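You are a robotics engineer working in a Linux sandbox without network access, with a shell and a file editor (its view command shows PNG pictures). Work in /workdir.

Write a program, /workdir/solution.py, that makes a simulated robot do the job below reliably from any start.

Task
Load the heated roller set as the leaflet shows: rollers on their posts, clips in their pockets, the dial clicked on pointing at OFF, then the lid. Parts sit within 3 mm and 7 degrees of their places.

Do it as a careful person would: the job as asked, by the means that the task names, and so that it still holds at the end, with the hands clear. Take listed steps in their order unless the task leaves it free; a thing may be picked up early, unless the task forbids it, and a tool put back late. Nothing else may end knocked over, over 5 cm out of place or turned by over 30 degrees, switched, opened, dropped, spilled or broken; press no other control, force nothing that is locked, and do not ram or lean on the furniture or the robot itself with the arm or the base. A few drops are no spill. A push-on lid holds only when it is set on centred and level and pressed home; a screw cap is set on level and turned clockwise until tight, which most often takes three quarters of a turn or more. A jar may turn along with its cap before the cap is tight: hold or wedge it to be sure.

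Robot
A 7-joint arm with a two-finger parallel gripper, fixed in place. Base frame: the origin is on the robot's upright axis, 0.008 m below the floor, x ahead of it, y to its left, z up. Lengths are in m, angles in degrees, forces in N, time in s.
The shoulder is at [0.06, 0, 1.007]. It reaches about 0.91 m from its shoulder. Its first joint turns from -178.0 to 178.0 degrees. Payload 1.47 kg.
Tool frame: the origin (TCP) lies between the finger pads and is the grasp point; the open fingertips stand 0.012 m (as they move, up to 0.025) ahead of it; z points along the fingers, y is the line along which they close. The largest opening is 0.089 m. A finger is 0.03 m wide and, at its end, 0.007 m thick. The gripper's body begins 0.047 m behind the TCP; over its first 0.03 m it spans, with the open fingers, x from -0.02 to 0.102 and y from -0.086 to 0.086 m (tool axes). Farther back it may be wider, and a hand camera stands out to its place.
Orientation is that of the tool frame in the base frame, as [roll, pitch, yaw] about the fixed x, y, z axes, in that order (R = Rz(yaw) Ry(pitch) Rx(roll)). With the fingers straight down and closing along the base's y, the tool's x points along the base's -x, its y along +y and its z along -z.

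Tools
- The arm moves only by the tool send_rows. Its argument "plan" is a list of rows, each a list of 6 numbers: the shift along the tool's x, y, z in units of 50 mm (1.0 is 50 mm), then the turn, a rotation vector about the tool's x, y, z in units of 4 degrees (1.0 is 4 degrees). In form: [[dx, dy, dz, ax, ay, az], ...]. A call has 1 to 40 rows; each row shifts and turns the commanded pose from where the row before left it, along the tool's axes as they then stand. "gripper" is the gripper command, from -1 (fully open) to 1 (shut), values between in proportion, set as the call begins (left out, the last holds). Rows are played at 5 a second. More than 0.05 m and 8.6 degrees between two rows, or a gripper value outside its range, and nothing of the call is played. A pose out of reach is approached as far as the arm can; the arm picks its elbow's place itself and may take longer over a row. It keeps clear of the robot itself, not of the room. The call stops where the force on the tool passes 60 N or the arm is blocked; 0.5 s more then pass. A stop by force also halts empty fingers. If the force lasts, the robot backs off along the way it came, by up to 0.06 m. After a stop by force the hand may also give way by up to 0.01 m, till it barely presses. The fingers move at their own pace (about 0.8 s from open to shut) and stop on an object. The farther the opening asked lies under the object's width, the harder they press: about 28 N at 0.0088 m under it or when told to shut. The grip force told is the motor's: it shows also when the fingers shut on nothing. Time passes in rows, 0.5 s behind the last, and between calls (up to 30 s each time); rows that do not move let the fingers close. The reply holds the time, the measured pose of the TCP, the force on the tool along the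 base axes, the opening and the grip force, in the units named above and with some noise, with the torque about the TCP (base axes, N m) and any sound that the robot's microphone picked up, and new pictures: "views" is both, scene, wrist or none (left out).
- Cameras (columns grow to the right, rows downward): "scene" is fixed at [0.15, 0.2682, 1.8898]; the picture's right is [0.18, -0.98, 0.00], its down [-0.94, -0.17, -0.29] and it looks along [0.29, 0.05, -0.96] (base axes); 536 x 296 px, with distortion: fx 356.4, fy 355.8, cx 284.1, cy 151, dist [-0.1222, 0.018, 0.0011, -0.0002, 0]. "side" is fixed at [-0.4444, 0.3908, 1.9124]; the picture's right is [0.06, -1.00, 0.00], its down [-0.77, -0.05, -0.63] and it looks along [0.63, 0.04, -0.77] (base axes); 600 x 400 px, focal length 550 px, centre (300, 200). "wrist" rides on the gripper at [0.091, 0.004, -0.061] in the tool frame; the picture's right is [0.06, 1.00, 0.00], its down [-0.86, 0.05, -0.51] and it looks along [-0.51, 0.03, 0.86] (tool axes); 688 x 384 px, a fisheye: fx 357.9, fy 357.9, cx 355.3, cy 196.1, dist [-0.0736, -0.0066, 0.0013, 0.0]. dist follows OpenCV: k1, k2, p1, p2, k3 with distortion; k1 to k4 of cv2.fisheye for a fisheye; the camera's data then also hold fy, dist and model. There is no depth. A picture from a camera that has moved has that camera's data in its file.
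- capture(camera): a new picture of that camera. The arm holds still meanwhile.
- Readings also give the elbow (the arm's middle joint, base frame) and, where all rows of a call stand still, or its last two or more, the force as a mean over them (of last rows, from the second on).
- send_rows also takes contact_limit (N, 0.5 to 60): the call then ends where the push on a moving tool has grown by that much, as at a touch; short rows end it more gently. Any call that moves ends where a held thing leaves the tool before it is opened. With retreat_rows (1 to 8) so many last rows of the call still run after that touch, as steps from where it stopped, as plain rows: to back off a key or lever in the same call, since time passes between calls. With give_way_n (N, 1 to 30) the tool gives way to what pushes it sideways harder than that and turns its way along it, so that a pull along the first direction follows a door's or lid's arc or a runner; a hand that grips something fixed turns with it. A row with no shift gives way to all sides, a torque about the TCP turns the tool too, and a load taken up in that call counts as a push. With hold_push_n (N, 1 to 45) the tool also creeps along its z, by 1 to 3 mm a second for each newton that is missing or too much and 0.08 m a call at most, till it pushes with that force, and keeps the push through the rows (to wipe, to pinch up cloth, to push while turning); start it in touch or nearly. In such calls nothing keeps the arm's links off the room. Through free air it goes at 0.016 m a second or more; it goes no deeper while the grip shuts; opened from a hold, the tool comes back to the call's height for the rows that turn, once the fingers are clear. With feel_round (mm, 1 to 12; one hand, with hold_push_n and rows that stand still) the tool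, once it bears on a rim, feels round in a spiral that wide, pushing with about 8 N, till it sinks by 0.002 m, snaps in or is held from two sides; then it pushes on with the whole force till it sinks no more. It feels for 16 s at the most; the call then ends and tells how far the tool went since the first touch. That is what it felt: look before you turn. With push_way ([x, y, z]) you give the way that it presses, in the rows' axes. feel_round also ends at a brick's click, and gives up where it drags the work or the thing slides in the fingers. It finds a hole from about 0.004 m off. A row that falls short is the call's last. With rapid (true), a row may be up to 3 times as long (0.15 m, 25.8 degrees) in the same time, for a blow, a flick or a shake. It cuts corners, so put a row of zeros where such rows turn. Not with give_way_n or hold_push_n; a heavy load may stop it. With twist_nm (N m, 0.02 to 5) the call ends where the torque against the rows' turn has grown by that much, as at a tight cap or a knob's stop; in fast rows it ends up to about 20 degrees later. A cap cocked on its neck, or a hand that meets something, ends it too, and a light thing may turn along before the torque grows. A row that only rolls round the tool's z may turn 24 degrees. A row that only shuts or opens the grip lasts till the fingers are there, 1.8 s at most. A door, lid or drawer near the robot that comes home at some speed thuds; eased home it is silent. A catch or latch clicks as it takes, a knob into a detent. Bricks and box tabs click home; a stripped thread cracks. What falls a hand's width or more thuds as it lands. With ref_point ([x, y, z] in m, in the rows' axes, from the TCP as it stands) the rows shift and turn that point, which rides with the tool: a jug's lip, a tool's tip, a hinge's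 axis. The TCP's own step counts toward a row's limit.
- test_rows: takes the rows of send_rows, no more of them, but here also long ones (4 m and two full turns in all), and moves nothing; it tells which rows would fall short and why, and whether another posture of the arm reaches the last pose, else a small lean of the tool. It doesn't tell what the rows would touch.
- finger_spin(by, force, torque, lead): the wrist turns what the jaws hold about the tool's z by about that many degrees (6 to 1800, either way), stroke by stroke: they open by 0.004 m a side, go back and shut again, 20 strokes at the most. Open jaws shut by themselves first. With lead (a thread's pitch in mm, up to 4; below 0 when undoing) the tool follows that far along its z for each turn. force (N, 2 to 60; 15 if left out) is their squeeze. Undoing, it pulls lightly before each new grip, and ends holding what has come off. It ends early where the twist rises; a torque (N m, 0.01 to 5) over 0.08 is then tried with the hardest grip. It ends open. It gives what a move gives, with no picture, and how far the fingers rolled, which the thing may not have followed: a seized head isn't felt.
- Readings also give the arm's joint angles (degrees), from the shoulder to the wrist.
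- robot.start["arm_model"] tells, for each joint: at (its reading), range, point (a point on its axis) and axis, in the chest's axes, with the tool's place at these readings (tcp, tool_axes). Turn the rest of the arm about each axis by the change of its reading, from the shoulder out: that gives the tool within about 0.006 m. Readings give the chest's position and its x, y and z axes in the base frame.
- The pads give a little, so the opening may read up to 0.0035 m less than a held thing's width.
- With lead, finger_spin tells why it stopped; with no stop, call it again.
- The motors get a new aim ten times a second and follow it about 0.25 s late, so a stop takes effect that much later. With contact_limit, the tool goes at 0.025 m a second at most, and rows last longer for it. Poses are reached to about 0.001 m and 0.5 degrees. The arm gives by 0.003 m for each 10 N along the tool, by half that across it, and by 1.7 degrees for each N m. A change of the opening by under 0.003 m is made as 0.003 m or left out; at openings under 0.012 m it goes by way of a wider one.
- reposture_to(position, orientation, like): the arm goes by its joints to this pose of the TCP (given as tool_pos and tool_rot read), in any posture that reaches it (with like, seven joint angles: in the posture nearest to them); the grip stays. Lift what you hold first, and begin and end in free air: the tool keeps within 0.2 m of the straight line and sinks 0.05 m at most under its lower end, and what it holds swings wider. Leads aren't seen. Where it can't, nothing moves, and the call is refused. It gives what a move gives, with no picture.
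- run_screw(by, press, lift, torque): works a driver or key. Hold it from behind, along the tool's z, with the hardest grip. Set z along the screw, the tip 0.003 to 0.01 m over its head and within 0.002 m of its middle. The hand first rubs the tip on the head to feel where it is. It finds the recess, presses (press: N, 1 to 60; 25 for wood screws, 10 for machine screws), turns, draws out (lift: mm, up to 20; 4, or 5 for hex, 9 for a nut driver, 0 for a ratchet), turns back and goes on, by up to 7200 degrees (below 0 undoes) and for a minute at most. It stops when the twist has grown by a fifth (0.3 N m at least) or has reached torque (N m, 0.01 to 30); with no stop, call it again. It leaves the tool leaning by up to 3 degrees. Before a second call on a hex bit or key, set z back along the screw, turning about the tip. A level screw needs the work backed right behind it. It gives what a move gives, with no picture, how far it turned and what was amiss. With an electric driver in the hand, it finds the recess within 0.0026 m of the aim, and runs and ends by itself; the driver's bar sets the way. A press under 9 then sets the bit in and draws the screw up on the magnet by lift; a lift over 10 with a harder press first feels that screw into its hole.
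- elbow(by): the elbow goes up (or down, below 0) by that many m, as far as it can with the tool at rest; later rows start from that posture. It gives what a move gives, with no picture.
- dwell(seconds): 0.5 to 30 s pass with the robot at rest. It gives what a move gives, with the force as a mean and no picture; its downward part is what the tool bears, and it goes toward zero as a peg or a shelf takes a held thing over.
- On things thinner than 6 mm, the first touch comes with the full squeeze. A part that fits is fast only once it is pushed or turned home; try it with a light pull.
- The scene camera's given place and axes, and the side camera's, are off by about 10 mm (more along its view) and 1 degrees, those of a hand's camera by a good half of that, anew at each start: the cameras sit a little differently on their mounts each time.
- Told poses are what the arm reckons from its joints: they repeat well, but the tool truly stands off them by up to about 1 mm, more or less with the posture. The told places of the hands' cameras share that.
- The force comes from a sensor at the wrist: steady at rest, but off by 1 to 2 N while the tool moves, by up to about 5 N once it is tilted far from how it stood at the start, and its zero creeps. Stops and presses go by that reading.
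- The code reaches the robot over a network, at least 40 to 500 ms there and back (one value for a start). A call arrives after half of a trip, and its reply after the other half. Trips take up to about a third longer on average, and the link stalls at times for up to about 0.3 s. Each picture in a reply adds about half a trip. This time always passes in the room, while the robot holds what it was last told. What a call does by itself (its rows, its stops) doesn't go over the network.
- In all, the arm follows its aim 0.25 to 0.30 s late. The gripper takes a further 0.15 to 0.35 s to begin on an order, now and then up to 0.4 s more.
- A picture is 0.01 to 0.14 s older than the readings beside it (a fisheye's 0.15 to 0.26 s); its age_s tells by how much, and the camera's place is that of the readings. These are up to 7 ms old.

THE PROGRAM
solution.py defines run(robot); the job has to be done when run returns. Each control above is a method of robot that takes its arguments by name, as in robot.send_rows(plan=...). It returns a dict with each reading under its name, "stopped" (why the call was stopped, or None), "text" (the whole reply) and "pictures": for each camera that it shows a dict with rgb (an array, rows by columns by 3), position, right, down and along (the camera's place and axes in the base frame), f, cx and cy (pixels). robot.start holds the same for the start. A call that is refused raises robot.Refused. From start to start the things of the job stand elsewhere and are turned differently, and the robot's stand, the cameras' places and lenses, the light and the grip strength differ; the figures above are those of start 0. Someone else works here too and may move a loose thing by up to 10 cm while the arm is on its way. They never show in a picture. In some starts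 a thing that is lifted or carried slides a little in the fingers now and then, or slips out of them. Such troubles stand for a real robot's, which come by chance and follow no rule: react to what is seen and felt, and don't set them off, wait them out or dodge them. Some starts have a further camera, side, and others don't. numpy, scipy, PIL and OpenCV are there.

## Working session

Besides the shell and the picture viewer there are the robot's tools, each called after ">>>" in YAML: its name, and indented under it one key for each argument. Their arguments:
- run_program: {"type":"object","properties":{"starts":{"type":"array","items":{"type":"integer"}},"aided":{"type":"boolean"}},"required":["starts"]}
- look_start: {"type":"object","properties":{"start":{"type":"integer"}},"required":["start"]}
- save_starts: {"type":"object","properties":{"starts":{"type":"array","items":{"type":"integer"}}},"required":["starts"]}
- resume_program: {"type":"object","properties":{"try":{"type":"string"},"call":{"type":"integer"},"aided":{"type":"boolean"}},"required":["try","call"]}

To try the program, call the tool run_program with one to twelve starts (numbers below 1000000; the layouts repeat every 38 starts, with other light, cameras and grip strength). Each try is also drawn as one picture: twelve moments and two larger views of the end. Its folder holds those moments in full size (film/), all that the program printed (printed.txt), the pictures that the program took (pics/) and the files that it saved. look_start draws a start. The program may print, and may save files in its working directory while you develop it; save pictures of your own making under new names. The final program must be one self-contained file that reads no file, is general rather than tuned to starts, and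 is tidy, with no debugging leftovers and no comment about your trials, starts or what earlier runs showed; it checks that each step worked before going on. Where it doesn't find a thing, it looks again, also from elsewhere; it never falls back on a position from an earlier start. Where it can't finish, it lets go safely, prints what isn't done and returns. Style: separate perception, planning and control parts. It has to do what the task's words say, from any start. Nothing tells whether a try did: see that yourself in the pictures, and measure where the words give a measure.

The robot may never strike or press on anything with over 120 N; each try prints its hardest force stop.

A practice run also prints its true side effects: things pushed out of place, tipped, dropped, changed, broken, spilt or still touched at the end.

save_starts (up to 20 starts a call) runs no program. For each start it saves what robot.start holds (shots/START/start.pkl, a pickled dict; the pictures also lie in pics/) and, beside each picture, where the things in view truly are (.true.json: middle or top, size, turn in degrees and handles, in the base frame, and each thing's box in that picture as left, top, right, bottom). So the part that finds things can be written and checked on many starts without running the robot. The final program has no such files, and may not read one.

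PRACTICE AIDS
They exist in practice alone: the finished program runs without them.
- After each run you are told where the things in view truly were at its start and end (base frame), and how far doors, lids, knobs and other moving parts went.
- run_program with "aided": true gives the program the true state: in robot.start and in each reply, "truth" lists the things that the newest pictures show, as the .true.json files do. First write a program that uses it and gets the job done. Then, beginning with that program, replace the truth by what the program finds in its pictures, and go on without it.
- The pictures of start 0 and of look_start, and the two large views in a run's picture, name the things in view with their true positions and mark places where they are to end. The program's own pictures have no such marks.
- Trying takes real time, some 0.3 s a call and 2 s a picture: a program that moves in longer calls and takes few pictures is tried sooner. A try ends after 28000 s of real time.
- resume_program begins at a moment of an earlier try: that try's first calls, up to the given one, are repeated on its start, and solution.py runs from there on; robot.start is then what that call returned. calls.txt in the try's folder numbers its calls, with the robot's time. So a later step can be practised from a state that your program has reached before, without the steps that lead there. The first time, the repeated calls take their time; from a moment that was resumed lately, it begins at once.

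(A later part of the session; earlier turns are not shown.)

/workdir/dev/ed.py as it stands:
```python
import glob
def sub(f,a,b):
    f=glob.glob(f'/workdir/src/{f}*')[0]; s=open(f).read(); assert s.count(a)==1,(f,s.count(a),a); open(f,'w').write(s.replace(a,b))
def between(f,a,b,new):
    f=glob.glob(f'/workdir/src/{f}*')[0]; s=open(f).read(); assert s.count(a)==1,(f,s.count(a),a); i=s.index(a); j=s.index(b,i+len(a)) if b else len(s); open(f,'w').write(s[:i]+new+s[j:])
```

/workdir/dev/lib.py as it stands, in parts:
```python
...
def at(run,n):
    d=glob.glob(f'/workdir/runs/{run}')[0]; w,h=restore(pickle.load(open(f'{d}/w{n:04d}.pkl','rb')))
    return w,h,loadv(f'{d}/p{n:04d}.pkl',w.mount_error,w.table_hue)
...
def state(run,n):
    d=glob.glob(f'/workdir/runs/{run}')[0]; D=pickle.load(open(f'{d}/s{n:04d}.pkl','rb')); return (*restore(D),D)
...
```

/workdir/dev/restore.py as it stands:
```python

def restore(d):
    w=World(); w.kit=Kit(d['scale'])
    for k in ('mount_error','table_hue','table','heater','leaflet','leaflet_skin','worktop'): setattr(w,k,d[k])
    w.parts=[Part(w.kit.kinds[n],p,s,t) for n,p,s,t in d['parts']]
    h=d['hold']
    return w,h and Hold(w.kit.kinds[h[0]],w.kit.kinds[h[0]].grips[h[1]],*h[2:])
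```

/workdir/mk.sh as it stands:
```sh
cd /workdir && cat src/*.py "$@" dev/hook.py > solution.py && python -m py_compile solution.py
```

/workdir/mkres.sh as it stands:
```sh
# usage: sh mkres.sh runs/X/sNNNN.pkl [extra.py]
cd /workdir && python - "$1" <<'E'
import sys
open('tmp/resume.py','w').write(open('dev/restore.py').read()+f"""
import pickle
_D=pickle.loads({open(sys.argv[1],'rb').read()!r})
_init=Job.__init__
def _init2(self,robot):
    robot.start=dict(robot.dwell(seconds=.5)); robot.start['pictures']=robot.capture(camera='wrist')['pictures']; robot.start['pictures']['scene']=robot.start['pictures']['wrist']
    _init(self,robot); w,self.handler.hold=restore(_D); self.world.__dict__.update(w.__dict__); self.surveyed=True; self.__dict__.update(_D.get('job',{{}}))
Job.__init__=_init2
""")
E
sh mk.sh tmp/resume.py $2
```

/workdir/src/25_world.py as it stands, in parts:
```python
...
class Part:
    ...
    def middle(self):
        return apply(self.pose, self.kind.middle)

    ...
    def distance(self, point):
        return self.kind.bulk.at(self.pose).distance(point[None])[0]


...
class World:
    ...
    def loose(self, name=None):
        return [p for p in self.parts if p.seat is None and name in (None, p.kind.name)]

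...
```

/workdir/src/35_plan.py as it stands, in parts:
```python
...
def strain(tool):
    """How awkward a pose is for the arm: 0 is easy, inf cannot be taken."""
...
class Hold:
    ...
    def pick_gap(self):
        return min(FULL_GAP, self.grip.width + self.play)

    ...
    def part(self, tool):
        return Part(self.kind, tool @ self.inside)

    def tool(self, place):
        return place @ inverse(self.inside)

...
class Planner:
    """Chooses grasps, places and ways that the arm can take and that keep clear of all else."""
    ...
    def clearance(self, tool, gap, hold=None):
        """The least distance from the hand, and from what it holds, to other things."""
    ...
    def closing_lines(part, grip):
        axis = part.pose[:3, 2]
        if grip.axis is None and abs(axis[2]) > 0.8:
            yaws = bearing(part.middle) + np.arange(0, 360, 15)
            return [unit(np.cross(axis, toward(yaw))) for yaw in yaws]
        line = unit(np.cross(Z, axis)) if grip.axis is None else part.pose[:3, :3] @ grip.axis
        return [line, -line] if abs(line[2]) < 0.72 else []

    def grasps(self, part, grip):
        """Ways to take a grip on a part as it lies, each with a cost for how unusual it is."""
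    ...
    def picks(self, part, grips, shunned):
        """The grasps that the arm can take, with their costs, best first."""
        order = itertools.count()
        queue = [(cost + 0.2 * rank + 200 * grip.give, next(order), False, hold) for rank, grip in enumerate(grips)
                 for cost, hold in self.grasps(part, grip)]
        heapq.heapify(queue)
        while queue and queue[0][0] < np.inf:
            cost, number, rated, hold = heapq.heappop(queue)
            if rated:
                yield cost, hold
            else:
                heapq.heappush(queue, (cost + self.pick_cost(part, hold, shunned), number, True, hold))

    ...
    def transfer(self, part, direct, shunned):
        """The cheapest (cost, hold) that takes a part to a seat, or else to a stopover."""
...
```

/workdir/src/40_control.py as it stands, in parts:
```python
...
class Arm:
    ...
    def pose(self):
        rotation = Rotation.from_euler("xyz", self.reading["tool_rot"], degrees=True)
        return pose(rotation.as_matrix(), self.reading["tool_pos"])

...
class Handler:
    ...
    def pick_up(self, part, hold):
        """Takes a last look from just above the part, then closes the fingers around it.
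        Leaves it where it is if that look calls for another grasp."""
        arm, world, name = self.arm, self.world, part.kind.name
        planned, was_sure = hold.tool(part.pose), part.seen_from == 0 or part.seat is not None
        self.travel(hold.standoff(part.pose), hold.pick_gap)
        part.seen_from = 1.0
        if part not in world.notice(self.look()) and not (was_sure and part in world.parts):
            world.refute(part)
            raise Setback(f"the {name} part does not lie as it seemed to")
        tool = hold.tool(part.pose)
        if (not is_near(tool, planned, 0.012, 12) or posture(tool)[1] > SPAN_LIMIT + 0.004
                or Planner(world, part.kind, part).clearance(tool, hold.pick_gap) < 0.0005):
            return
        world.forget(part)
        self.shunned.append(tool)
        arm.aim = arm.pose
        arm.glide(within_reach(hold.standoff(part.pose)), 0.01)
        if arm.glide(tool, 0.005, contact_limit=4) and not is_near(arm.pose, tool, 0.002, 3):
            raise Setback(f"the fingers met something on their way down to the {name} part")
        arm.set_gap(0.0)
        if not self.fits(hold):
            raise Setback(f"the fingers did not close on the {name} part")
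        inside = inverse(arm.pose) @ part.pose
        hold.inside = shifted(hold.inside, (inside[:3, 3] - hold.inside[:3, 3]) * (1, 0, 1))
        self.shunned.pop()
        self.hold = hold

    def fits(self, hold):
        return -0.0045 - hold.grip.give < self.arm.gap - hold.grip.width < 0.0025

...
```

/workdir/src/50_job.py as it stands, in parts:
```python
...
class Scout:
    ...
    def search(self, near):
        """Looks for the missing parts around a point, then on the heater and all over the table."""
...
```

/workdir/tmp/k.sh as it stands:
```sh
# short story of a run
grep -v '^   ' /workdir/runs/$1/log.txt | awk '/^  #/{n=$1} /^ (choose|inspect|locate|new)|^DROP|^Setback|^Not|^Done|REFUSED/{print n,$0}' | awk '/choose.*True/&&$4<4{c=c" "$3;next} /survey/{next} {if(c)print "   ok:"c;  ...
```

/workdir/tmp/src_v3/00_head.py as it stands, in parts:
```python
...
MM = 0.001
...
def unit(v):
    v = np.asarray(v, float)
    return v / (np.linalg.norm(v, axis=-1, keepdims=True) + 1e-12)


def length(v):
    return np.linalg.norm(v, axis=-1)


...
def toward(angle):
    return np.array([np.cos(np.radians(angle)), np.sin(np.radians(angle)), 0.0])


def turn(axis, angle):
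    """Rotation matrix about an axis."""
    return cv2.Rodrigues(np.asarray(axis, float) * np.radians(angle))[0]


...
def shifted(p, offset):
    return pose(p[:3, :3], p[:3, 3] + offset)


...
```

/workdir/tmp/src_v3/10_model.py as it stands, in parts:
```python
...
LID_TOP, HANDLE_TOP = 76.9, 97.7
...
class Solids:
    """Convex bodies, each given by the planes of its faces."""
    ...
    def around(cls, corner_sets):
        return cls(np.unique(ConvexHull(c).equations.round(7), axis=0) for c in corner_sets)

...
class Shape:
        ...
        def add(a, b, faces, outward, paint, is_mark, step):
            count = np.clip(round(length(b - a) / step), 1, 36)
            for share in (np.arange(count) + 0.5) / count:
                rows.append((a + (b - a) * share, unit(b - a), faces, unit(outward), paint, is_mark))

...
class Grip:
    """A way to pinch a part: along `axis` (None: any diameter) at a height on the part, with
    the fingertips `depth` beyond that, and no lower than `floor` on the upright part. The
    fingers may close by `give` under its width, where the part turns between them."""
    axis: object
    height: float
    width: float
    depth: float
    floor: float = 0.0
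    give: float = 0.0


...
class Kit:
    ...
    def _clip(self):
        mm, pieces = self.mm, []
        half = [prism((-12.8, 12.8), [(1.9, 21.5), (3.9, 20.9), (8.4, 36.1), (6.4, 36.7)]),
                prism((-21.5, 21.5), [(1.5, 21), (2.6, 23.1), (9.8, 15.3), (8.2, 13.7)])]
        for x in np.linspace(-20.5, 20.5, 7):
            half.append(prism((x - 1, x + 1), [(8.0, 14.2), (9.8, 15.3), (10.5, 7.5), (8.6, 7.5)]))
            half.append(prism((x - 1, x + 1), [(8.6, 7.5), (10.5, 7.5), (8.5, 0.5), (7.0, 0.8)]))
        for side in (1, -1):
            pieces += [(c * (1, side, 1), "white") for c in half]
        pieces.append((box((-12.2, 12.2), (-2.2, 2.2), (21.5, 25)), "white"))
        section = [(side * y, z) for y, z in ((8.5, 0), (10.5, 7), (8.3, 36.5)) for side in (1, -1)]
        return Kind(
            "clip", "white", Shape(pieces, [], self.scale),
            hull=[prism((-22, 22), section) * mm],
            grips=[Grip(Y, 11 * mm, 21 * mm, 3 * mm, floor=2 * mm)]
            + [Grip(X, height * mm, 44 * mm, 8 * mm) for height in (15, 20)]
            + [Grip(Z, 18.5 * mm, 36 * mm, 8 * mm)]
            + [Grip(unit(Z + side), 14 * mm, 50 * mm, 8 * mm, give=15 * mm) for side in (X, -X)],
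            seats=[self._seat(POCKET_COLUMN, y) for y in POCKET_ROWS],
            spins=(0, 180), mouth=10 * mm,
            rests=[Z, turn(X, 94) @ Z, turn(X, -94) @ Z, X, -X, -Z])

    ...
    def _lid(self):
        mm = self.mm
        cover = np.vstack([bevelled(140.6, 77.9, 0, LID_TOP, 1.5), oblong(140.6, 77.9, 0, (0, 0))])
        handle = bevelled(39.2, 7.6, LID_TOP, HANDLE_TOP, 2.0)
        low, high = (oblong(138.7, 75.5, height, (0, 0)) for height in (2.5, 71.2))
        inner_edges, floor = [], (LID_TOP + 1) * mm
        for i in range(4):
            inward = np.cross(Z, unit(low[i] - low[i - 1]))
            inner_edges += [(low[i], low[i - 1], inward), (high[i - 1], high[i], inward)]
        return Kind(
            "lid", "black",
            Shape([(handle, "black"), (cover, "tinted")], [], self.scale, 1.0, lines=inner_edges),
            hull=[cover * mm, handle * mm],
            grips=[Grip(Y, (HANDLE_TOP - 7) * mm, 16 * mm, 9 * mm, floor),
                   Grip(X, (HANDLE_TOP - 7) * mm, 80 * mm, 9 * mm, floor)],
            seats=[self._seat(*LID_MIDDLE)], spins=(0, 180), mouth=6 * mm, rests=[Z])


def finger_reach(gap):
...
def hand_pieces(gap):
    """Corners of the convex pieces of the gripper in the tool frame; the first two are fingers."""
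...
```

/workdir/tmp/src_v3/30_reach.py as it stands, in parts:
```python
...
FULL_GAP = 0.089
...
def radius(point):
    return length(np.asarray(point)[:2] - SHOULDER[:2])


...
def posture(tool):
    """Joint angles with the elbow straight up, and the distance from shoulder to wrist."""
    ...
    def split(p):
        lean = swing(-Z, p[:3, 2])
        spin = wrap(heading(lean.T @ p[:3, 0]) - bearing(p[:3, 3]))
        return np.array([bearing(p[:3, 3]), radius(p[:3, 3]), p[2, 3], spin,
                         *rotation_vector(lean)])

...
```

```bash
cd /workdir && python - <<'E'
exec(open('dev/lib.py').read())
import re
seen=set(); R=[]
num=lambda s:np.array([float(x) for x in re.search(r'\[(.*?)\]',s).group(1).split()])
for f in sorted(glob.glob('runs/0*/log.txt'))[::-1]:
    s=f.split('start')[1].split('/')[0]; L=open(f).read().split('\n')
    P=[(l.split()[1],num(l)) for l in L if l.startswith(' part ')]
    if s in seen or not P: continue
    seen.add(s); R+=[round(float(radius(p)),2) for k,p in P if k=='lid']
    if any('DROP' in l or 'slipped' in l for l in L): continue
    last=None
    for l in L:
        if l.startswith(' choose'): last=(l.split()[1],num(l))
        if l.startswith(' new') and last and l.split()[1]==last[0] and .02<length((num(l)-last[1])[:2])<.12:
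            print(s,last[0],'r',round(radius(last[1]),2),'->',round(radius(num(l)),2),'by',round(length(num(l)-last[1]),2))
print(sorted(R))
E
```

```text
144 lid r 0.79 -> 0.78 by 0.07
143 dial r 0.57 -> 0.65 by 0.09
122 large r 0.6 -> 0.54 by 0.07
117 large r 0.54 -> 0.56 by 0.06
78 large r 0.5 -> 0.54 by 0.06
[0.63, 0.64, 0.65, 0.65, 0.68, 0.69, 0.7, 0.7, 0.71, 0.71, 0.71, 0.72, 0.72, 0.73, 0.73, 0.73, 0.74, 0.74, 0.74, 0.74, 0.75, 0.76, 0.76, 0.77, 0.77, 0.77, 0.77, 0.78, 0.78, 0.78, 0.78, 0.79, 0.79, 0.8, 0.81, 0.82, 0.83, 0.83, 0.83, 0.83, 0.83, 0.83, 0.84, 0.84]
```

```bash
cd /workdir && python - <<'E'
exec(open('dev/ed.py').read())
sub('10','''            + [Grip(unit(Z + side), 14 * mm, 50 * mm, 8 * mm, give=15 * mm) for side in (X, -X)],
''','''            + [Grip(toward(yaw), 15 * mm, 47 * mm, 8 * mm, give=26 * mm) for yaw in (20, -20, 42, -42)],
''')
sub('10','''            grips=[Grip(Y, (HANDLE_TOP - 7) * mm, 16 * mm, 9 * mm, floor),
                   Grip(X, (HANDLE_TOP - 7) * mm, 80 * mm, 9 * mm, floor)],
''','''            grips=[Grip(Y, (HANDLE_TOP - 7) * mm, 16 * mm, 9 * mm, floor),
                   Grip(X, (HANDLE_TOP - 7) * mm, 80 * mm, 9 * mm, floor)]
            + [Grip(toward(yaw), (HANDLE_TOP - 4) * mm, 78 * mm, 9 * mm, floor, give=20 * mm)
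               for yaw in (0, 22, -22)],
''')
E
python tmp/far_test.py 0 clip,dial,lid 4 0.0 v & python tmp/far_test.py 1 clip,dial,lid 4 0.06 v > tmp/o1.txt; wait; cat tmp/o1.txt; python tmp/far_test.py 2 large,medium,small 1 0.0 v & python tmp/far_test.py 3 large,medium,small 2 0.06 v > tmp/o1.txt; wait; cat tmp/o1.txt
```

```text
[(('clip', 'direct'), 63), (('clip', 'stop1'), 7), (('clip', 'stop6'), 2), (('clip', 'stop7'), 2), (('dial', 'direct'), 31), (('dial', 'stop1'), 1), (('lid', 'direct'), 99), (('lid', 'stop0'), 3), (('lid', 'stop1'), 37), (('lid', 'stop4'), 2)]
018_start80 lid [ 0.936 -0.04   0.789] r 0.877 yaw 43 leaf 0.303
018_start89 lid [ 0.949 -0.056  0.79 ] r 0.89 yaw -67 leaf 0.296
020_start13 lid [ 0.941 -0.076  0.79 ] r 0.884 yaw 80 leaf 0.308
020_start51 lid [ 0.948 -0.056  0.789] r 0.89 yaw 31 leaf 0.293
021_start128 lid [0.897 0.225 0.783] r 0.867 yaw 23 leaf 0.277
024_start137 lid [ 0.945 -0.014  0.779] r 0.885 yaw -59 leaf 0.333
[(('clip', 'direct'), 61), (('clip', 'stop0'), 1), (('clip', 'stop1'), 5), (('clip', 'stop2'), 3), (('clip', 'stop7'), 1), (('dial', 'direct'), 30), (('dial', 'stop1'), 2), (('lid', 'NONE'), 6), (('lid', 'direct'), 81), (('lid', 'stop1'), 20), (('lid', 'stop2'), 2), (('lid', 'stop3'), 3)]
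[(('large', 'direct'), 15), (('medium', 'direct'), 12), (('small', 'direct'), 12)]
020_start121 medium [0.75  0.193 0.767] r 0.717 yaw -70 leaf 0.04
020_start39 small [0.913 0.191 0.778] r 0.874 yaw -66 leaf 0.066
[(('large', 'direct'), 23), (('medium', 'NONE'), 1), (('medium', 'direct'), 16), (('small', 'NONE'), 1), (('small', 'direct'), 19)]
```

```bash
cd /workdir && awk '/choose lid/{f=1} f' runs/026_start143/log.txt | grep -v "miss\|picture" | sed 's/q=.*\] //' | cut -c1-170 | sed -n 7,26p; python tmp/f.py 1 2 026_start143:362:seated; for d in runs/026*; do grep "^ seated" $d/log.txt | tail -1; done
```

```text
 step s0353 cpu=19 lid
  #354 t=715.4 send27  p=[0.4932, 0.1972, 0.9569] r=[-179.9, -9.9, 41.1] F=[0.34, -0.08, -2.08] gap=0.0156 g=28.3  
 held #355 s=0.95 d=[-0.29  0.22 -0.3 ] e=[-0.   -0.36  0.  ]
 heater #355 s=0.83 d=[ 0.51 -0.08  0.6 ] e=[0.01 0.08 0.07]
  #356 t=719.6 send15 {'contact_limit': 3} p=[0.4936, 0.1974, 0.9006] r=[-179.7, -10.3, 41.1] F=[0.3, 0.0, -2.0] gap=0.0156 g=27.5  
  #357 t=720.5 send1 {'contact_limit': 3} p=[0.4926, 0.198, 0.8961] r=[179.8, -10.4, 40.7] F=[0.4, -0.3, -1.9] gap=0.0156 g=28.2  
  #358 t=721.5 send1 {'contact_limit': 3} p=[0.4938, 0.1977, 0.8942] r=[179.8, -10.5, 41.2] F=[0.2, -0.2, -2.4] gap=0.0156 g=28.2  
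  #359 t=723.8 send8 {'contact_limit': 3} p=[0.4927, 0.1977, 0.8852] r=[-179.8, -10.3, 41.1] F=[0.2, -0.1, -2.2] gap=0.0156 g=28.2  
 mouth [ 0.49 -0.64 -5.66] [ 0.2 -0.1 -2.2] (0, 0)
 down 0.17 [ 0.2 -0.1 -2.2]
  #360 t=725.6 send3 {'gripper': 0.49} p=[0.4926, 0.1977, 0.8853] r=[-179.8, -10.2, 41.1] F=[0.06, -0.01, -0.34] gap=0.0221 g=0.0  
  #361 t=727.7 send7  p=[0.4926, 0.1979, 0.9306] r=[-179.8, -10.3, 41.1] F=[0.3, -0.08, 0.21] gap=0.0221 g=0.0  
 heater #362 s=0.82 d=[-0.5  -0.07  0.62] e=[ 0.06  0.   -0.05]
 seated #362 s=0.73 d=[-3.21 -0.37  0.15] e=[-0.21 -0.19 -0.05]
Setback: the lid part does not show in its seat
 step s0362 cpu=19 lid
  #363 t=730.7 send9  p=[0.4935, 0.1976, 1.1204] r=[-179.8, -10.3, 41.1] F=[0.03, -0.14, 0.36] gap=0.0221 g=0.0  
  #364 t=732.5 send5 {'gripper': -1.0} p=[0.4285, 0.1868, 1.1201] r=[-179.7, -20.0, 27.0] F=[0.14, -0.15, 0.32] gap=0.0888 g=0.1  
 heater #365 s=0.70 d=[ 0.17 -0.47  0.53] e=[0.01 0.04 0.07]
  #366 t=736.8 send16 {'gripper': -1.0} p=[0.4919, 0.213, 1.075] r=[-180.0, -25.0, -75.5] F=[0.32, -0.21, 0.49] gap=0.0888 g=0.0  
 seated #347 s=0.90 d=[-0.17 -0.56  1.09] e=[0.22 0.08 0.25]
 seated #362 s=0.73 d=[-3.21 -0.37  0.15] e=[-0.21 -0.19 -0.05]
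 seated #367 s=0.89 d=[-0.8  -0.03  0.92] e=[-0.06  0.06  0.34]
 seated #518 s=0.90 d=[-0.49  0.84  0.59] e=[ 0.04 -0.08  0.06]
 seated #345 s=0.82 d=[0.13 0.02 0.83] e=[0.01 0.25 0.23]
 seated #274 s=0.99 d=[0.74 0.05 0.  ] e=[-0.    0.    0.01]
 seated #359 s=0.76 d=[-0.49 -0.03  0.41] e=[-0.1  -0.   -0.15]
 seated #445 s=0.78 d=[-0.31  0.42  0.77] e=[-0.45  0.21 -0.3 ]
 seated #337 s=0.89 d=[-0.83  0.99  0.68] e=[-0.14  0.   -0.07]
 seated #436 s=0.94 d=[ 0.08 -0.29  0.22] e=[-0.14  0.15  0.02]
```

View /workdir/tmp/a.png

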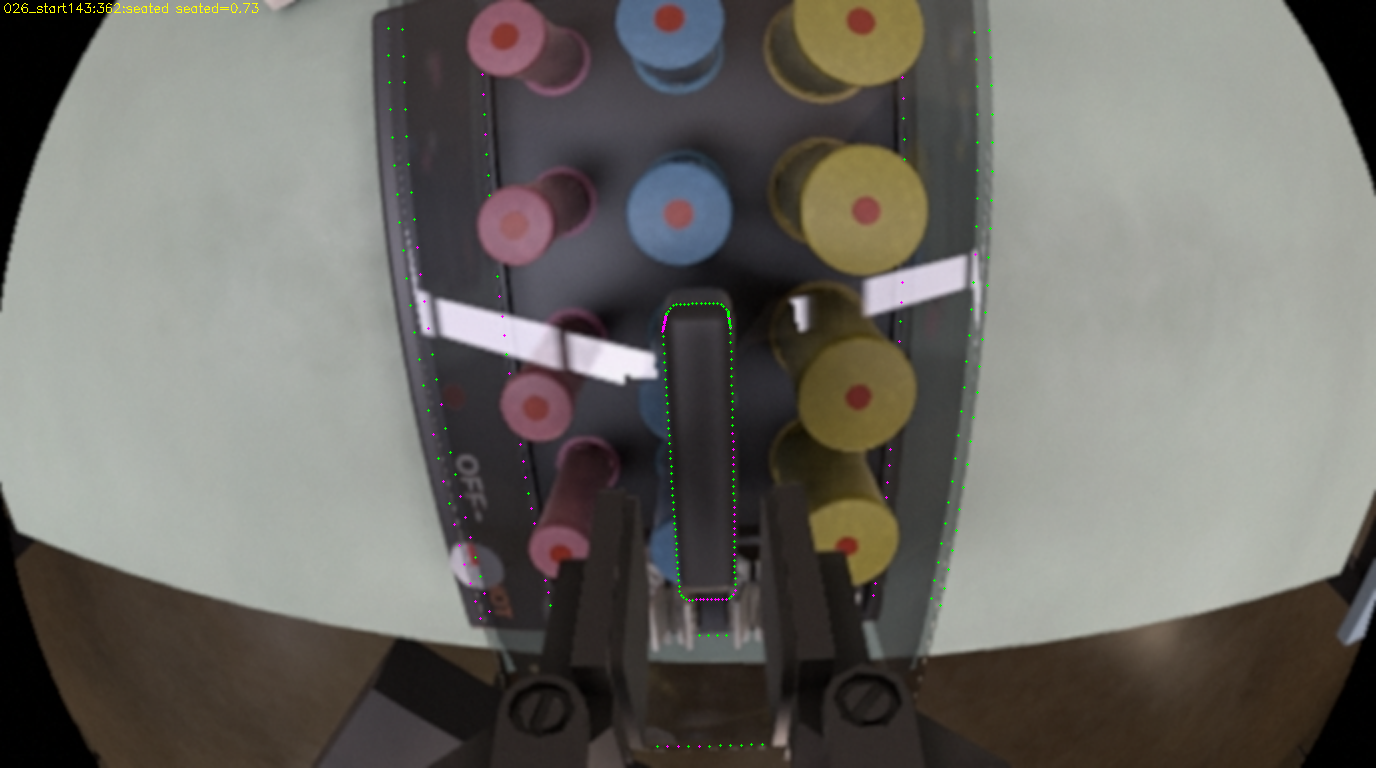

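```bash
cd /workdir && python - <<'E'
exec(open('dev/ed.py').read())
sub('10','''            grips=[Grip(Y, 11 * mm, 21 * mm, 3 * mm, floor=2 * mm)]
''','''            grips=[Grip(Y, height * mm, 21 * mm, (height - 8) * mm, floor=2 * mm) for height in (11, 17)]
''')
E
sh mkres.sh runs/026_start147/s0261.pkl
```

```text
(no output)
```

>>> resume_program:
  try: "026_start147"
  call: 261

```text
start 147: the program ran to its end; ended at 762 s after 119 calls; force stops 0; side effects: none; picture: runs/027_start147/film.png
truly, at the start (base frame, m): roller heater middle [0.549, -0.02, 0.776], turned -85.0 degrees; large heated roller middle [0.618, -0.208, 0.762], turned -65.0 degrees; large heated roller middle [0.704, -0.273, 0.762], turned 60.0 degrees; large heated roller middle [0.77, -0.155, 0.762], turned -126.0 degrees; large heated roller middle [0.473, -0.222, 0.762], turned -111.0 degrees; medium heated roller middle [0.41, 0.053, 0.762], turned -168.0 degrees; medium heated roller middle [0.687, 0.077, 0.762], turned -144.0 degrees; medium heated roller middle [0.505, -0.278, 0.762], turned 122.0 degrees; medium heated roller middle [0.557, 0.196, 0.762], turned 129.0 degrees; small heated roller middle [0.654, 0.252, 0.762], turned -70.0 degrees; small heated roller middle [0.47, 0.244, 0.762], turned -68.0 degrees; small heated roller middle [0.445, 0.155, 0.762], turned -76.0 degrees; small heated roller middle [0.585, -0.291, 0.762], turned 123.0 degrees; white roller clip middle [0.39, 0.298, 0.75], turned 160.0 degrees; white roller clip middle [0.486, 0.337, 0.75], turned -91.0 degrees; white roller clip middle [0.582, 0.347, 0.75], turned -40.0 degrees
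truly, at the end (base frame, m): roller heater middle [0.549, -0.02, 0.776], turned -85.0 degrees; large heated roller middle [0.603, 0.089, 0.805], turned -1.0 degrees; large heated roller middle [0.615, -0.062, 0.805], turned 122.0 degrees; large heated roller middle [0.607, 0.039, 0.805], turned -107.0 degrees; large heated roller middle [0.611, -0.011, 0.805], turned -121.0 degrees; medium heated roller middle [0.56, 0.036, 0.805], turned -172.0 degrees; medium heated roller middle [0.555, 0.086, 0.805], turned -140.0 degrees; medium heated roller middle [0.564, -0.016, 0.805], turned 152.0 degrees; medium heated roller middle [0.568, -0.066, 0.805], turned 102.0 degrees; small heated roller middle [0.522, -0.019, 0.805], turned -96.0 degrees; small heated roller middle [0.514, 0.083, 0.805], turned -88.0 degrees; small heated roller middle [0.526, -0.069, 0.805], turned -102.0 degrees; small heated roller middle [0.517, 0.032, 0.805], turned -148.0 degrees; white roller clip middle [0.593, -0.118, 0.793], turned 94.0 degrees; white roller clip middle [0.56, -0.121, 0.793], turned 95.0 degrees; white roller clip middle [0.528, -0.123, 0.793], turned -85.0 degrees
Setback: no clip part was found that the hand can take
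Setback: no clip part was found that the hand can take
Not done: 1 x clip, 1 x dial, 1 x lid, the dial's click
 cpu 35
```

```bash
cd /workdir && sh tmp/k.sh 027_start147 8; cat > tmp/t.py <<'E'
exec(open('dev/lib.py').read())
w,h,D=state('026_start147',261); p=max(w.loose('clip'),key=lambda p:p.middle[0])
P=Planner(w,p.kind,p)
for gi,g in enumerate(p.kind.grips):
    R=[]
    for c,hold in P.grasps(p,g):
        t=hold.tool(p.pose)
        if posture(t)[1]<.645:
            cl=[round(float(Solids.around([pc]).at(t).distance(P.points).min()*1e3)) for pc in hand_pieces(g.width+.007)]
            R.append((min(cl),gi,round(c,2),t[:3,2],round(posture(t)[1],3),round(strain(t),2),round(strain(shifted(t,.06*Z)),2),cl))
    for r in sorted(R,key=lambda r:-r[0])[:3]: print(*r)
E
python tmp/t.py
```

```text
#15 no clip part was found that hand can take
#18 inspect [0.8203 0.2275 0.7525] 0.13
#26 locate clip [0.82 0.23 0.75] [0. 0. 1.] 0.88
#26 no clip part was found that hand can take
#29 inspect [0.8183 0.2271 0.7525] 0.13
#37 locate clip [0.82 0.23 0.75] [ 0. -0. 1.] 0.88
#39 no clip part was found that hand can take
#41 inspect [0.8183 0.2276 0.7525] 0.13
23 0 5.65 [ 0.655 -0.567 -0.5  ] 0.642 inf 1.99 [23, 33, 33, 42, 47, 77, 40, 142]
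19 0 4.98 [ 0.579 -0.501 -0.643] 0.644 inf inf [19, 29, 27, 41, 37, 60, 19, 113]
20 1 4.9 [ 0.655 -0.567 -0.5  ] 0.643 inf 2.07 [20, 30, 32, 42, 45, 75, 39, 139]
20 1 5.65 [ 0.655 -0.567 -0.5  ] 0.643 inf 2.1 [20, 30, 31, 42, 44, 73, 38, 137]
17 1 4.25 [ 0.579 -0.501 -0.643] 0.644 inf inf [19, 29, 26, 40, 36, 58, 17, 113]
-17 2 2.27 [ 0.327  0.378 -0.866] 0.621 1.04 1.09 [37, 9, 37, -7, -17, -12, -4, 25]
-17 2 2.27 [ 0.327  0.378 -0.866] 0.621 0.39 0.27 [9, 37, -7, 37, -17, -12, 8, 25]
-17 2 3.57 [ 0.421  0.486 -0.766] 0.61 0.4 0.36 [8, 37, -7, 35, -17, -7, 4, 34]
-16 3 4.95 [ 0.421  0.486 -0.766] 0.609 0.51 0.54 [40, 8, 37, -8, -16, -5, -3, 36]
-16 3 4.32 [ 0.421  0.486 -0.766] 0.611 0.39 0.36 [9, 40, -6, 37, -16, -9, 8, 35]
-17 3 3.65 [ 0.327  0.378 -0.866] 0.628 1.88 1.79 [40, 12, 40, -3, -17, -13, -5, 23]
-21 5 3.2 [ 0.229  0.601 -0.766] 0.637 2.17 1.75 [4, 21, -6, 20, -20, -21, -3, 20]
-23 5 3.57 [ 0.229  0.601 -0.766] 0.64 inf 2.05 [9, 25, -2, 22, -19, -23, -2, 18]
-23 5 4.32 [ 0.229  0.601 -0.766] 0.641 inf 2.2 [14, 30, -2, 27, -19, -23, -1, 18]
-11 6 3.2 [ 0.562  0.313 -0.766] 0.603 1.2 1.07 [7, 55, -6, 55, -11, 5, 10, 53]
-11 6 4.23 [ 0.669  0.373 -0.643] 0.635 inf inf [7, 55, -8, 55, -11, 11, 10, 41]
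-11 6 4.98 [ 0.669  0.373 -0.643] 0.636 inf inf [9, 55, -8, 55, -11, 10, 10, 46]
-1 8 4.9 [ 0.859  0.107 -0.5  ] 0.606 inf inf [13, 74, -1, 74, 9, 40, 18, 30]
-2 8 5.65 [ 0.859  0.107 -0.5  ] 0.609 inf inf [13, 74, -2, 74, 9, 43, 18, 35]
-4 8 3.5 [ 0.339  0.042 -0.94 ] 0.624 inf inf [75, 14, 75, -4, -3, 8, 20, 43]
```

```bash
cd /workdir && python - <<'E'
exec(open('dev/ed.py').read())
sub('10','''The
    fingers may close by `give` under its width, where the part turns between them."""''','''The
    fingers come `askew` degrees off the axis, and turn the part by that much as they close."""''')
sub('10','''    give: float = 0.0
''','''    askew: float = 0.0
    cost: float = 0.0
''')
sub('10','''            + [Grip(toward(yaw), 15 * mm, 47 * mm, 8 * mm, give=26 * mm) for yaw in (20, -20, 42, -42)],
''','''            + [Grip(Y, 17 * mm, 21 * mm, 9 * mm, 2 * mm, askew, cost=4) for askew in (14, -14, 26, -26)]
            + [Grip(toward(yaw), 15 * mm, 47 * mm, 8 * mm, cost=6) for yaw in (22, -22, 38, -38)],
''')
sub('10','floor, give=20 * mm)','floor, cost=4)')
sub('35','''        return min(FULL_GAP, self.grip.width + self.play)''','''        return min(FULL_GAP, self.grip.width + self.play + 0.65 * MM * abs(self.grip.askew))''')
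sub('35','''        line = unit(np.cross(Z, axis)) if grip.axis is None else part.pose[:3, :3] @ grip.axis
''','''        axes = part.pose[:3, :3] @ turn(Z, grip.askew)
        line = unit(np.cross(Z, axis)) if grip.axis is None else axes @ grip.axis
''')
sub('35','''        queue = [(cost + 0.2 * rank + 200 * grip.give, next(order), False, hold) for rank, grip in enumerate(grips)
                 for cost, hold in self.grasps(part, grip)]''','''        queue = [(cost + 0.2 * rank + grip.cost, next(order), False, hold)
                 for rank, grip in enumerate(grips) for cost, hold in self.grasps(part, grip)]''')
sub('40','''        hold.inside = shifted(hold.inside, (inside[:3, 3] - hold.inside[:3, 3]) * (1, 0, 1))
''','''        hold.inside = shifted(hold.inside @ pose(turn(Z, hold.grip.askew)),
                              (inside[:3, 3] - hold.inside[:3, 3]) * (1, 0, 1))
''')
sub('40','-0.0045 - hold.grip.give <','-0.0045 <')
E
cat > tmp/t.py <<'E'
exec(open('dev/lib.py').read())
w,h,D=state('026_start147',261); p=max(w.loose('clip'),key=lambda p:p.middle[0]); base=p.pose.copy()
for yaw in range(0,180,10):
    p.pose=base@pose(turn(Z,yaw)); t=time.time()
    P=Planner(w,p.kind,p); c,h=P.transfer(p,False,[])
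    print(yaw,round(c,1),h and ([g is h.grip for g in p.kind.grips].index(True),h.tool(p.pose)[:3,2],round(P.clearance(h.tool(p.pose),h.pick_gap),4)),round(time.time()-t,1))
E
python tmp/t.py; sh mkres.sh runs/026_start147/s0261.pkl
```

```text
0 10.6 (5, array([ 0.446, -0.226, -0.866]), np.float64(0.0129)) 0.7
10 7.3 (1, array([ 0.429, -0.257, -0.866]), np.float64(0.02)) 0.6
20 5.1 (1, array([ 0.467, -0.178, -0.866]), np.float64(0.0124)) 0.3
30 6.1 (1, array([ 0.491, -0.094, -0.866]), np.float64(0.0068)) 0.3
40 7.1 (1, array([ 0.5  , -0.008, -0.866]), np.float64(0.0056)) 0.4
50 11.5 (8, array([ 0.478, -0.145, -0.866]), np.float64(0.0061)) 0.8
60 13.0 (8, array([ 0.496, -0.06 , -0.866]), np.float64(0.0025)) 0.8
70 13.7 (11, array([ 0.461, -0.194, -0.866]), np.float64(0.0084)) 0.8
80 14.7 (9, array([ 0.438, -0.242, -0.866]), np.float64(0.0145)) 0.8
90 13.7 (9, array([ 0.473, -0.162, -0.866]), np.float64(0.0102)) 0.7
100 7.6 (2, array([ 0.429, -0.257, -0.866]), np.float64(0.0158)) 0.6
110 5.9 (3, array([ 0.467, -0.178, -0.866]), np.float64(0.0103)) 0.4
120 8.1 (3, array([ 0.631, -0.121, -0.766]), np.float64(0.0046)) 0.6
130 11.6 (3, array([ 0.643, -0.01 , -0.766]), np.float64(0.002)) 0.8
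140 15.3 (12, array([ 0.438, -0.242, -0.866]), np.float64(0.0145)) 0.8
150 14.3 (12, array([ 0.473, -0.162, -0.866]), np.float64(0.0102)) 0.7
160 14.4 (7, array([ 0.628, -0.438, -0.643]), np.float64(0.0133)) 0.9
170 10.8 (7, array([ 0.454, -0.21 , -0.866]), np.float64(0.0102)) 0.7
```

>>> resume_program:
  try: "026_start147"
  call: 261

```text
start 147: the program ran to its end; ended at 666 s after 102 calls; force stops 0; side effects: none; picture: runs/028_start147/film.png
truly, at the start (base frame, m): roller heater middle [0.549, -0.02, 0.776], turned -85.0 degrees; large heated roller middle [0.618, -0.208, 0.762], turned -65.0 degrees; large heated roller middle [0.704, -0.273, 0.762], turned 60.0 degrees; large heated roller middle [0.77, -0.155, 0.762], turned -126.0 degrees; large heated roller middle [0.473, -0.222, 0.762], turned -111.0 degrees; medium heated roller middle [0.41, 0.053, 0.762], turned -168.0 degrees; medium heated roller middle [0.687, 0.077, 0.762], turned -144.0 degrees; medium heated roller middle [0.505, -0.278, 0.762], turned 122.0 degrees; medium heated roller middle [0.557, 0.196, 0.762], turned 129.0 degrees; small heated roller middle [0.654, 0.252, 0.762], turned -70.0 degrees; small heated roller middle [0.47, 0.244, 0.762], turned -68.0 degrees; small heated roller middle [0.445, 0.155, 0.762], turned -76.0 degrees; small heated roller middle [0.585, -0.291, 0.762], turned 123.0 degrees; white roller clip middle [0.39, 0.298, 0.75], turned 160.0 degrees; white roller clip middle [0.486, 0.337, 0.75], turned -91.0 degrees; white roller clip middle [0.582, 0.347, 0.75], turned -40.0 degrees
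truly, at the end (base frame, m): roller heater middle [0.549, -0.02, 0.776], turned -85.0 degrees; large heated roller middle [0.603, 0.089, 0.805], turned -1.0 degrees; large heated roller middle [0.615, -0.062, 0.805], turned 122.0 degrees; large heated roller middle [0.607, 0.039, 0.805], turned -107.0 degrees; large heated roller middle [0.611, -0.011, 0.805], turned -121.0 degrees; medium heated roller middle [0.56, 0.036, 0.805], turned -172.0 degrees; medium heated roller middle [0.555, 0.086, 0.805], turned -140.0 degrees; medium heated roller middle [0.564, -0.016, 0.805], turned 152.0 degrees; medium heated roller middle [0.568, -0.066, 0.805], turned 102.0 degrees; small heated roller middle [0.522, -0.019, 0.805], turned -96.0 degrees; small heated roller middle [0.514, 0.083, 0.805], turned -88.0 degrees; small heated roller middle [0.526, -0.069, 0.805], turned -102.0 degrees; small heated roller middle [0.517, 0.032, 0.805], turned -148.0 degrees; white roller clip middle [0.593, -0.119, 0.793], turned 95.0 degrees; white roller clip middle [0.56, -0.121, 0.793], turned 94.0 degrees; white roller clip middle [0.528, -0.123, 0.793], turned -85.0 degrees
Done: the set is loaded and closed.
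 cpu 4
```

```bash
cd /workdir; awk '/choose clip.*False/{f=1} f' runs/028_start147/log.txt | grep -v "miss\|picture" | sed 's/q=.*\] //' | cut -c1-150 | head -18; sh mk.sh
```

```text
 choose clip 10.64 [0.82 0.23 0.75] False
  #16 t=501.8 send38 {'gripper': -0.02} p=[0.8132, 0.2311, 0.8727] r=[-179.5, 30.2, 153.3] F=[0.4, 0.3, 0.5] gap=0.0448 g=0.2  
  #17 t=505.4 send15 {'contact_limit': 5} p=[0.8134, 0.2304, 0.8109] r=[-179.5, 30.1, 153.3] F=[0.63, 0.35, 0.39] gap=0.0448 g=0.1  
 pick #18 s=0.79 d=[-1.64 -1.14  0.96] e=[0.91 0.01 1.58]
  #19 t=506.4 send1  p=[0.8138, 0.2307, 0.8127] r=[179.9, 29.9, 151.2] F=[0.6, 0.3, 0.4] gap=0.0448 g=0.1  
  #20 t=509.1 send10 {'contact_limit': 4} p=[0.8136, 0.2309, 0.7651] r=[179.9, 29.9, 151.2] F=[0.7, 0.4, 0.3] gap=0.0448 g=0.0  
  #21 t=510.9 send3 {'gripper': 1.0} p=[0.8137, 0.2307, 0.7651] r=[179.9, 29.9, 151.2] F=[0.64, 0.22, 0.64] gap=0.0205 g=23.6  
 step s0021 cpu=2 clip
  #22 t=515.6 send20  p=[0.6108, 0.251, 0.8797] r=[179.8, 29.6, 79.8] F=[0.6, 0.1, 0.5] gap=0.0205 g=23.8  
  #23 t=520.0 send19 {'contact_limit': 5} p=[0.6112, 0.2521, 0.7942] r=[179.9, 29.7, 79.9] F=[0.23, -0.02, 0.26] gap=0.02 g=24.2  
 held #24 s=0.87 d=[-1.34 -0.05 -0.77] e=[ 1.37 -0.34  0.  ]
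 slid #24 s=0.86 d=[-1.51  0.01 -0.48] e=[1.27 0.17 0.01]
  #25 t=522.6 send8 {'contact_limit': 4} p=[0.6103, 0.2524, 0.7654] r=[178.9, 29.5, 79.8] F=[0.3, 0.1, 0.5] gap=0.02 g=24.3  
  #26 t=524.0 send19 {'contact_limit': 3} p=[0.6102, 0.2536, 0.7655] r=[178.9, 29.4, 79.8] F=[0.2, 0.1, 0.8] gap=0.02 g=24.0 stopped in row 4: the for
  #27 t=525.8 send3 {'gripper': 0.46} p=[0.6105, 0.2524, 0.7655] r=[178.9, 29.4, 79.8] F=[0.29, 0.06, 0.42] gap=0.024 g=0.1  
  #28 t=527.9 send7  p=[0.6109, 0.2528, 0.8104] r=[178.9, 29.4, 79.8] F=[0.43, -0.21, 0.34] gap=0.024 g=0.2  
 pick #29 s=0.91 d=[ 0.35  0.07 -0.19] e=[ 0.41 -0.01  0.73]
 step s0029 cpu=3 clip
```

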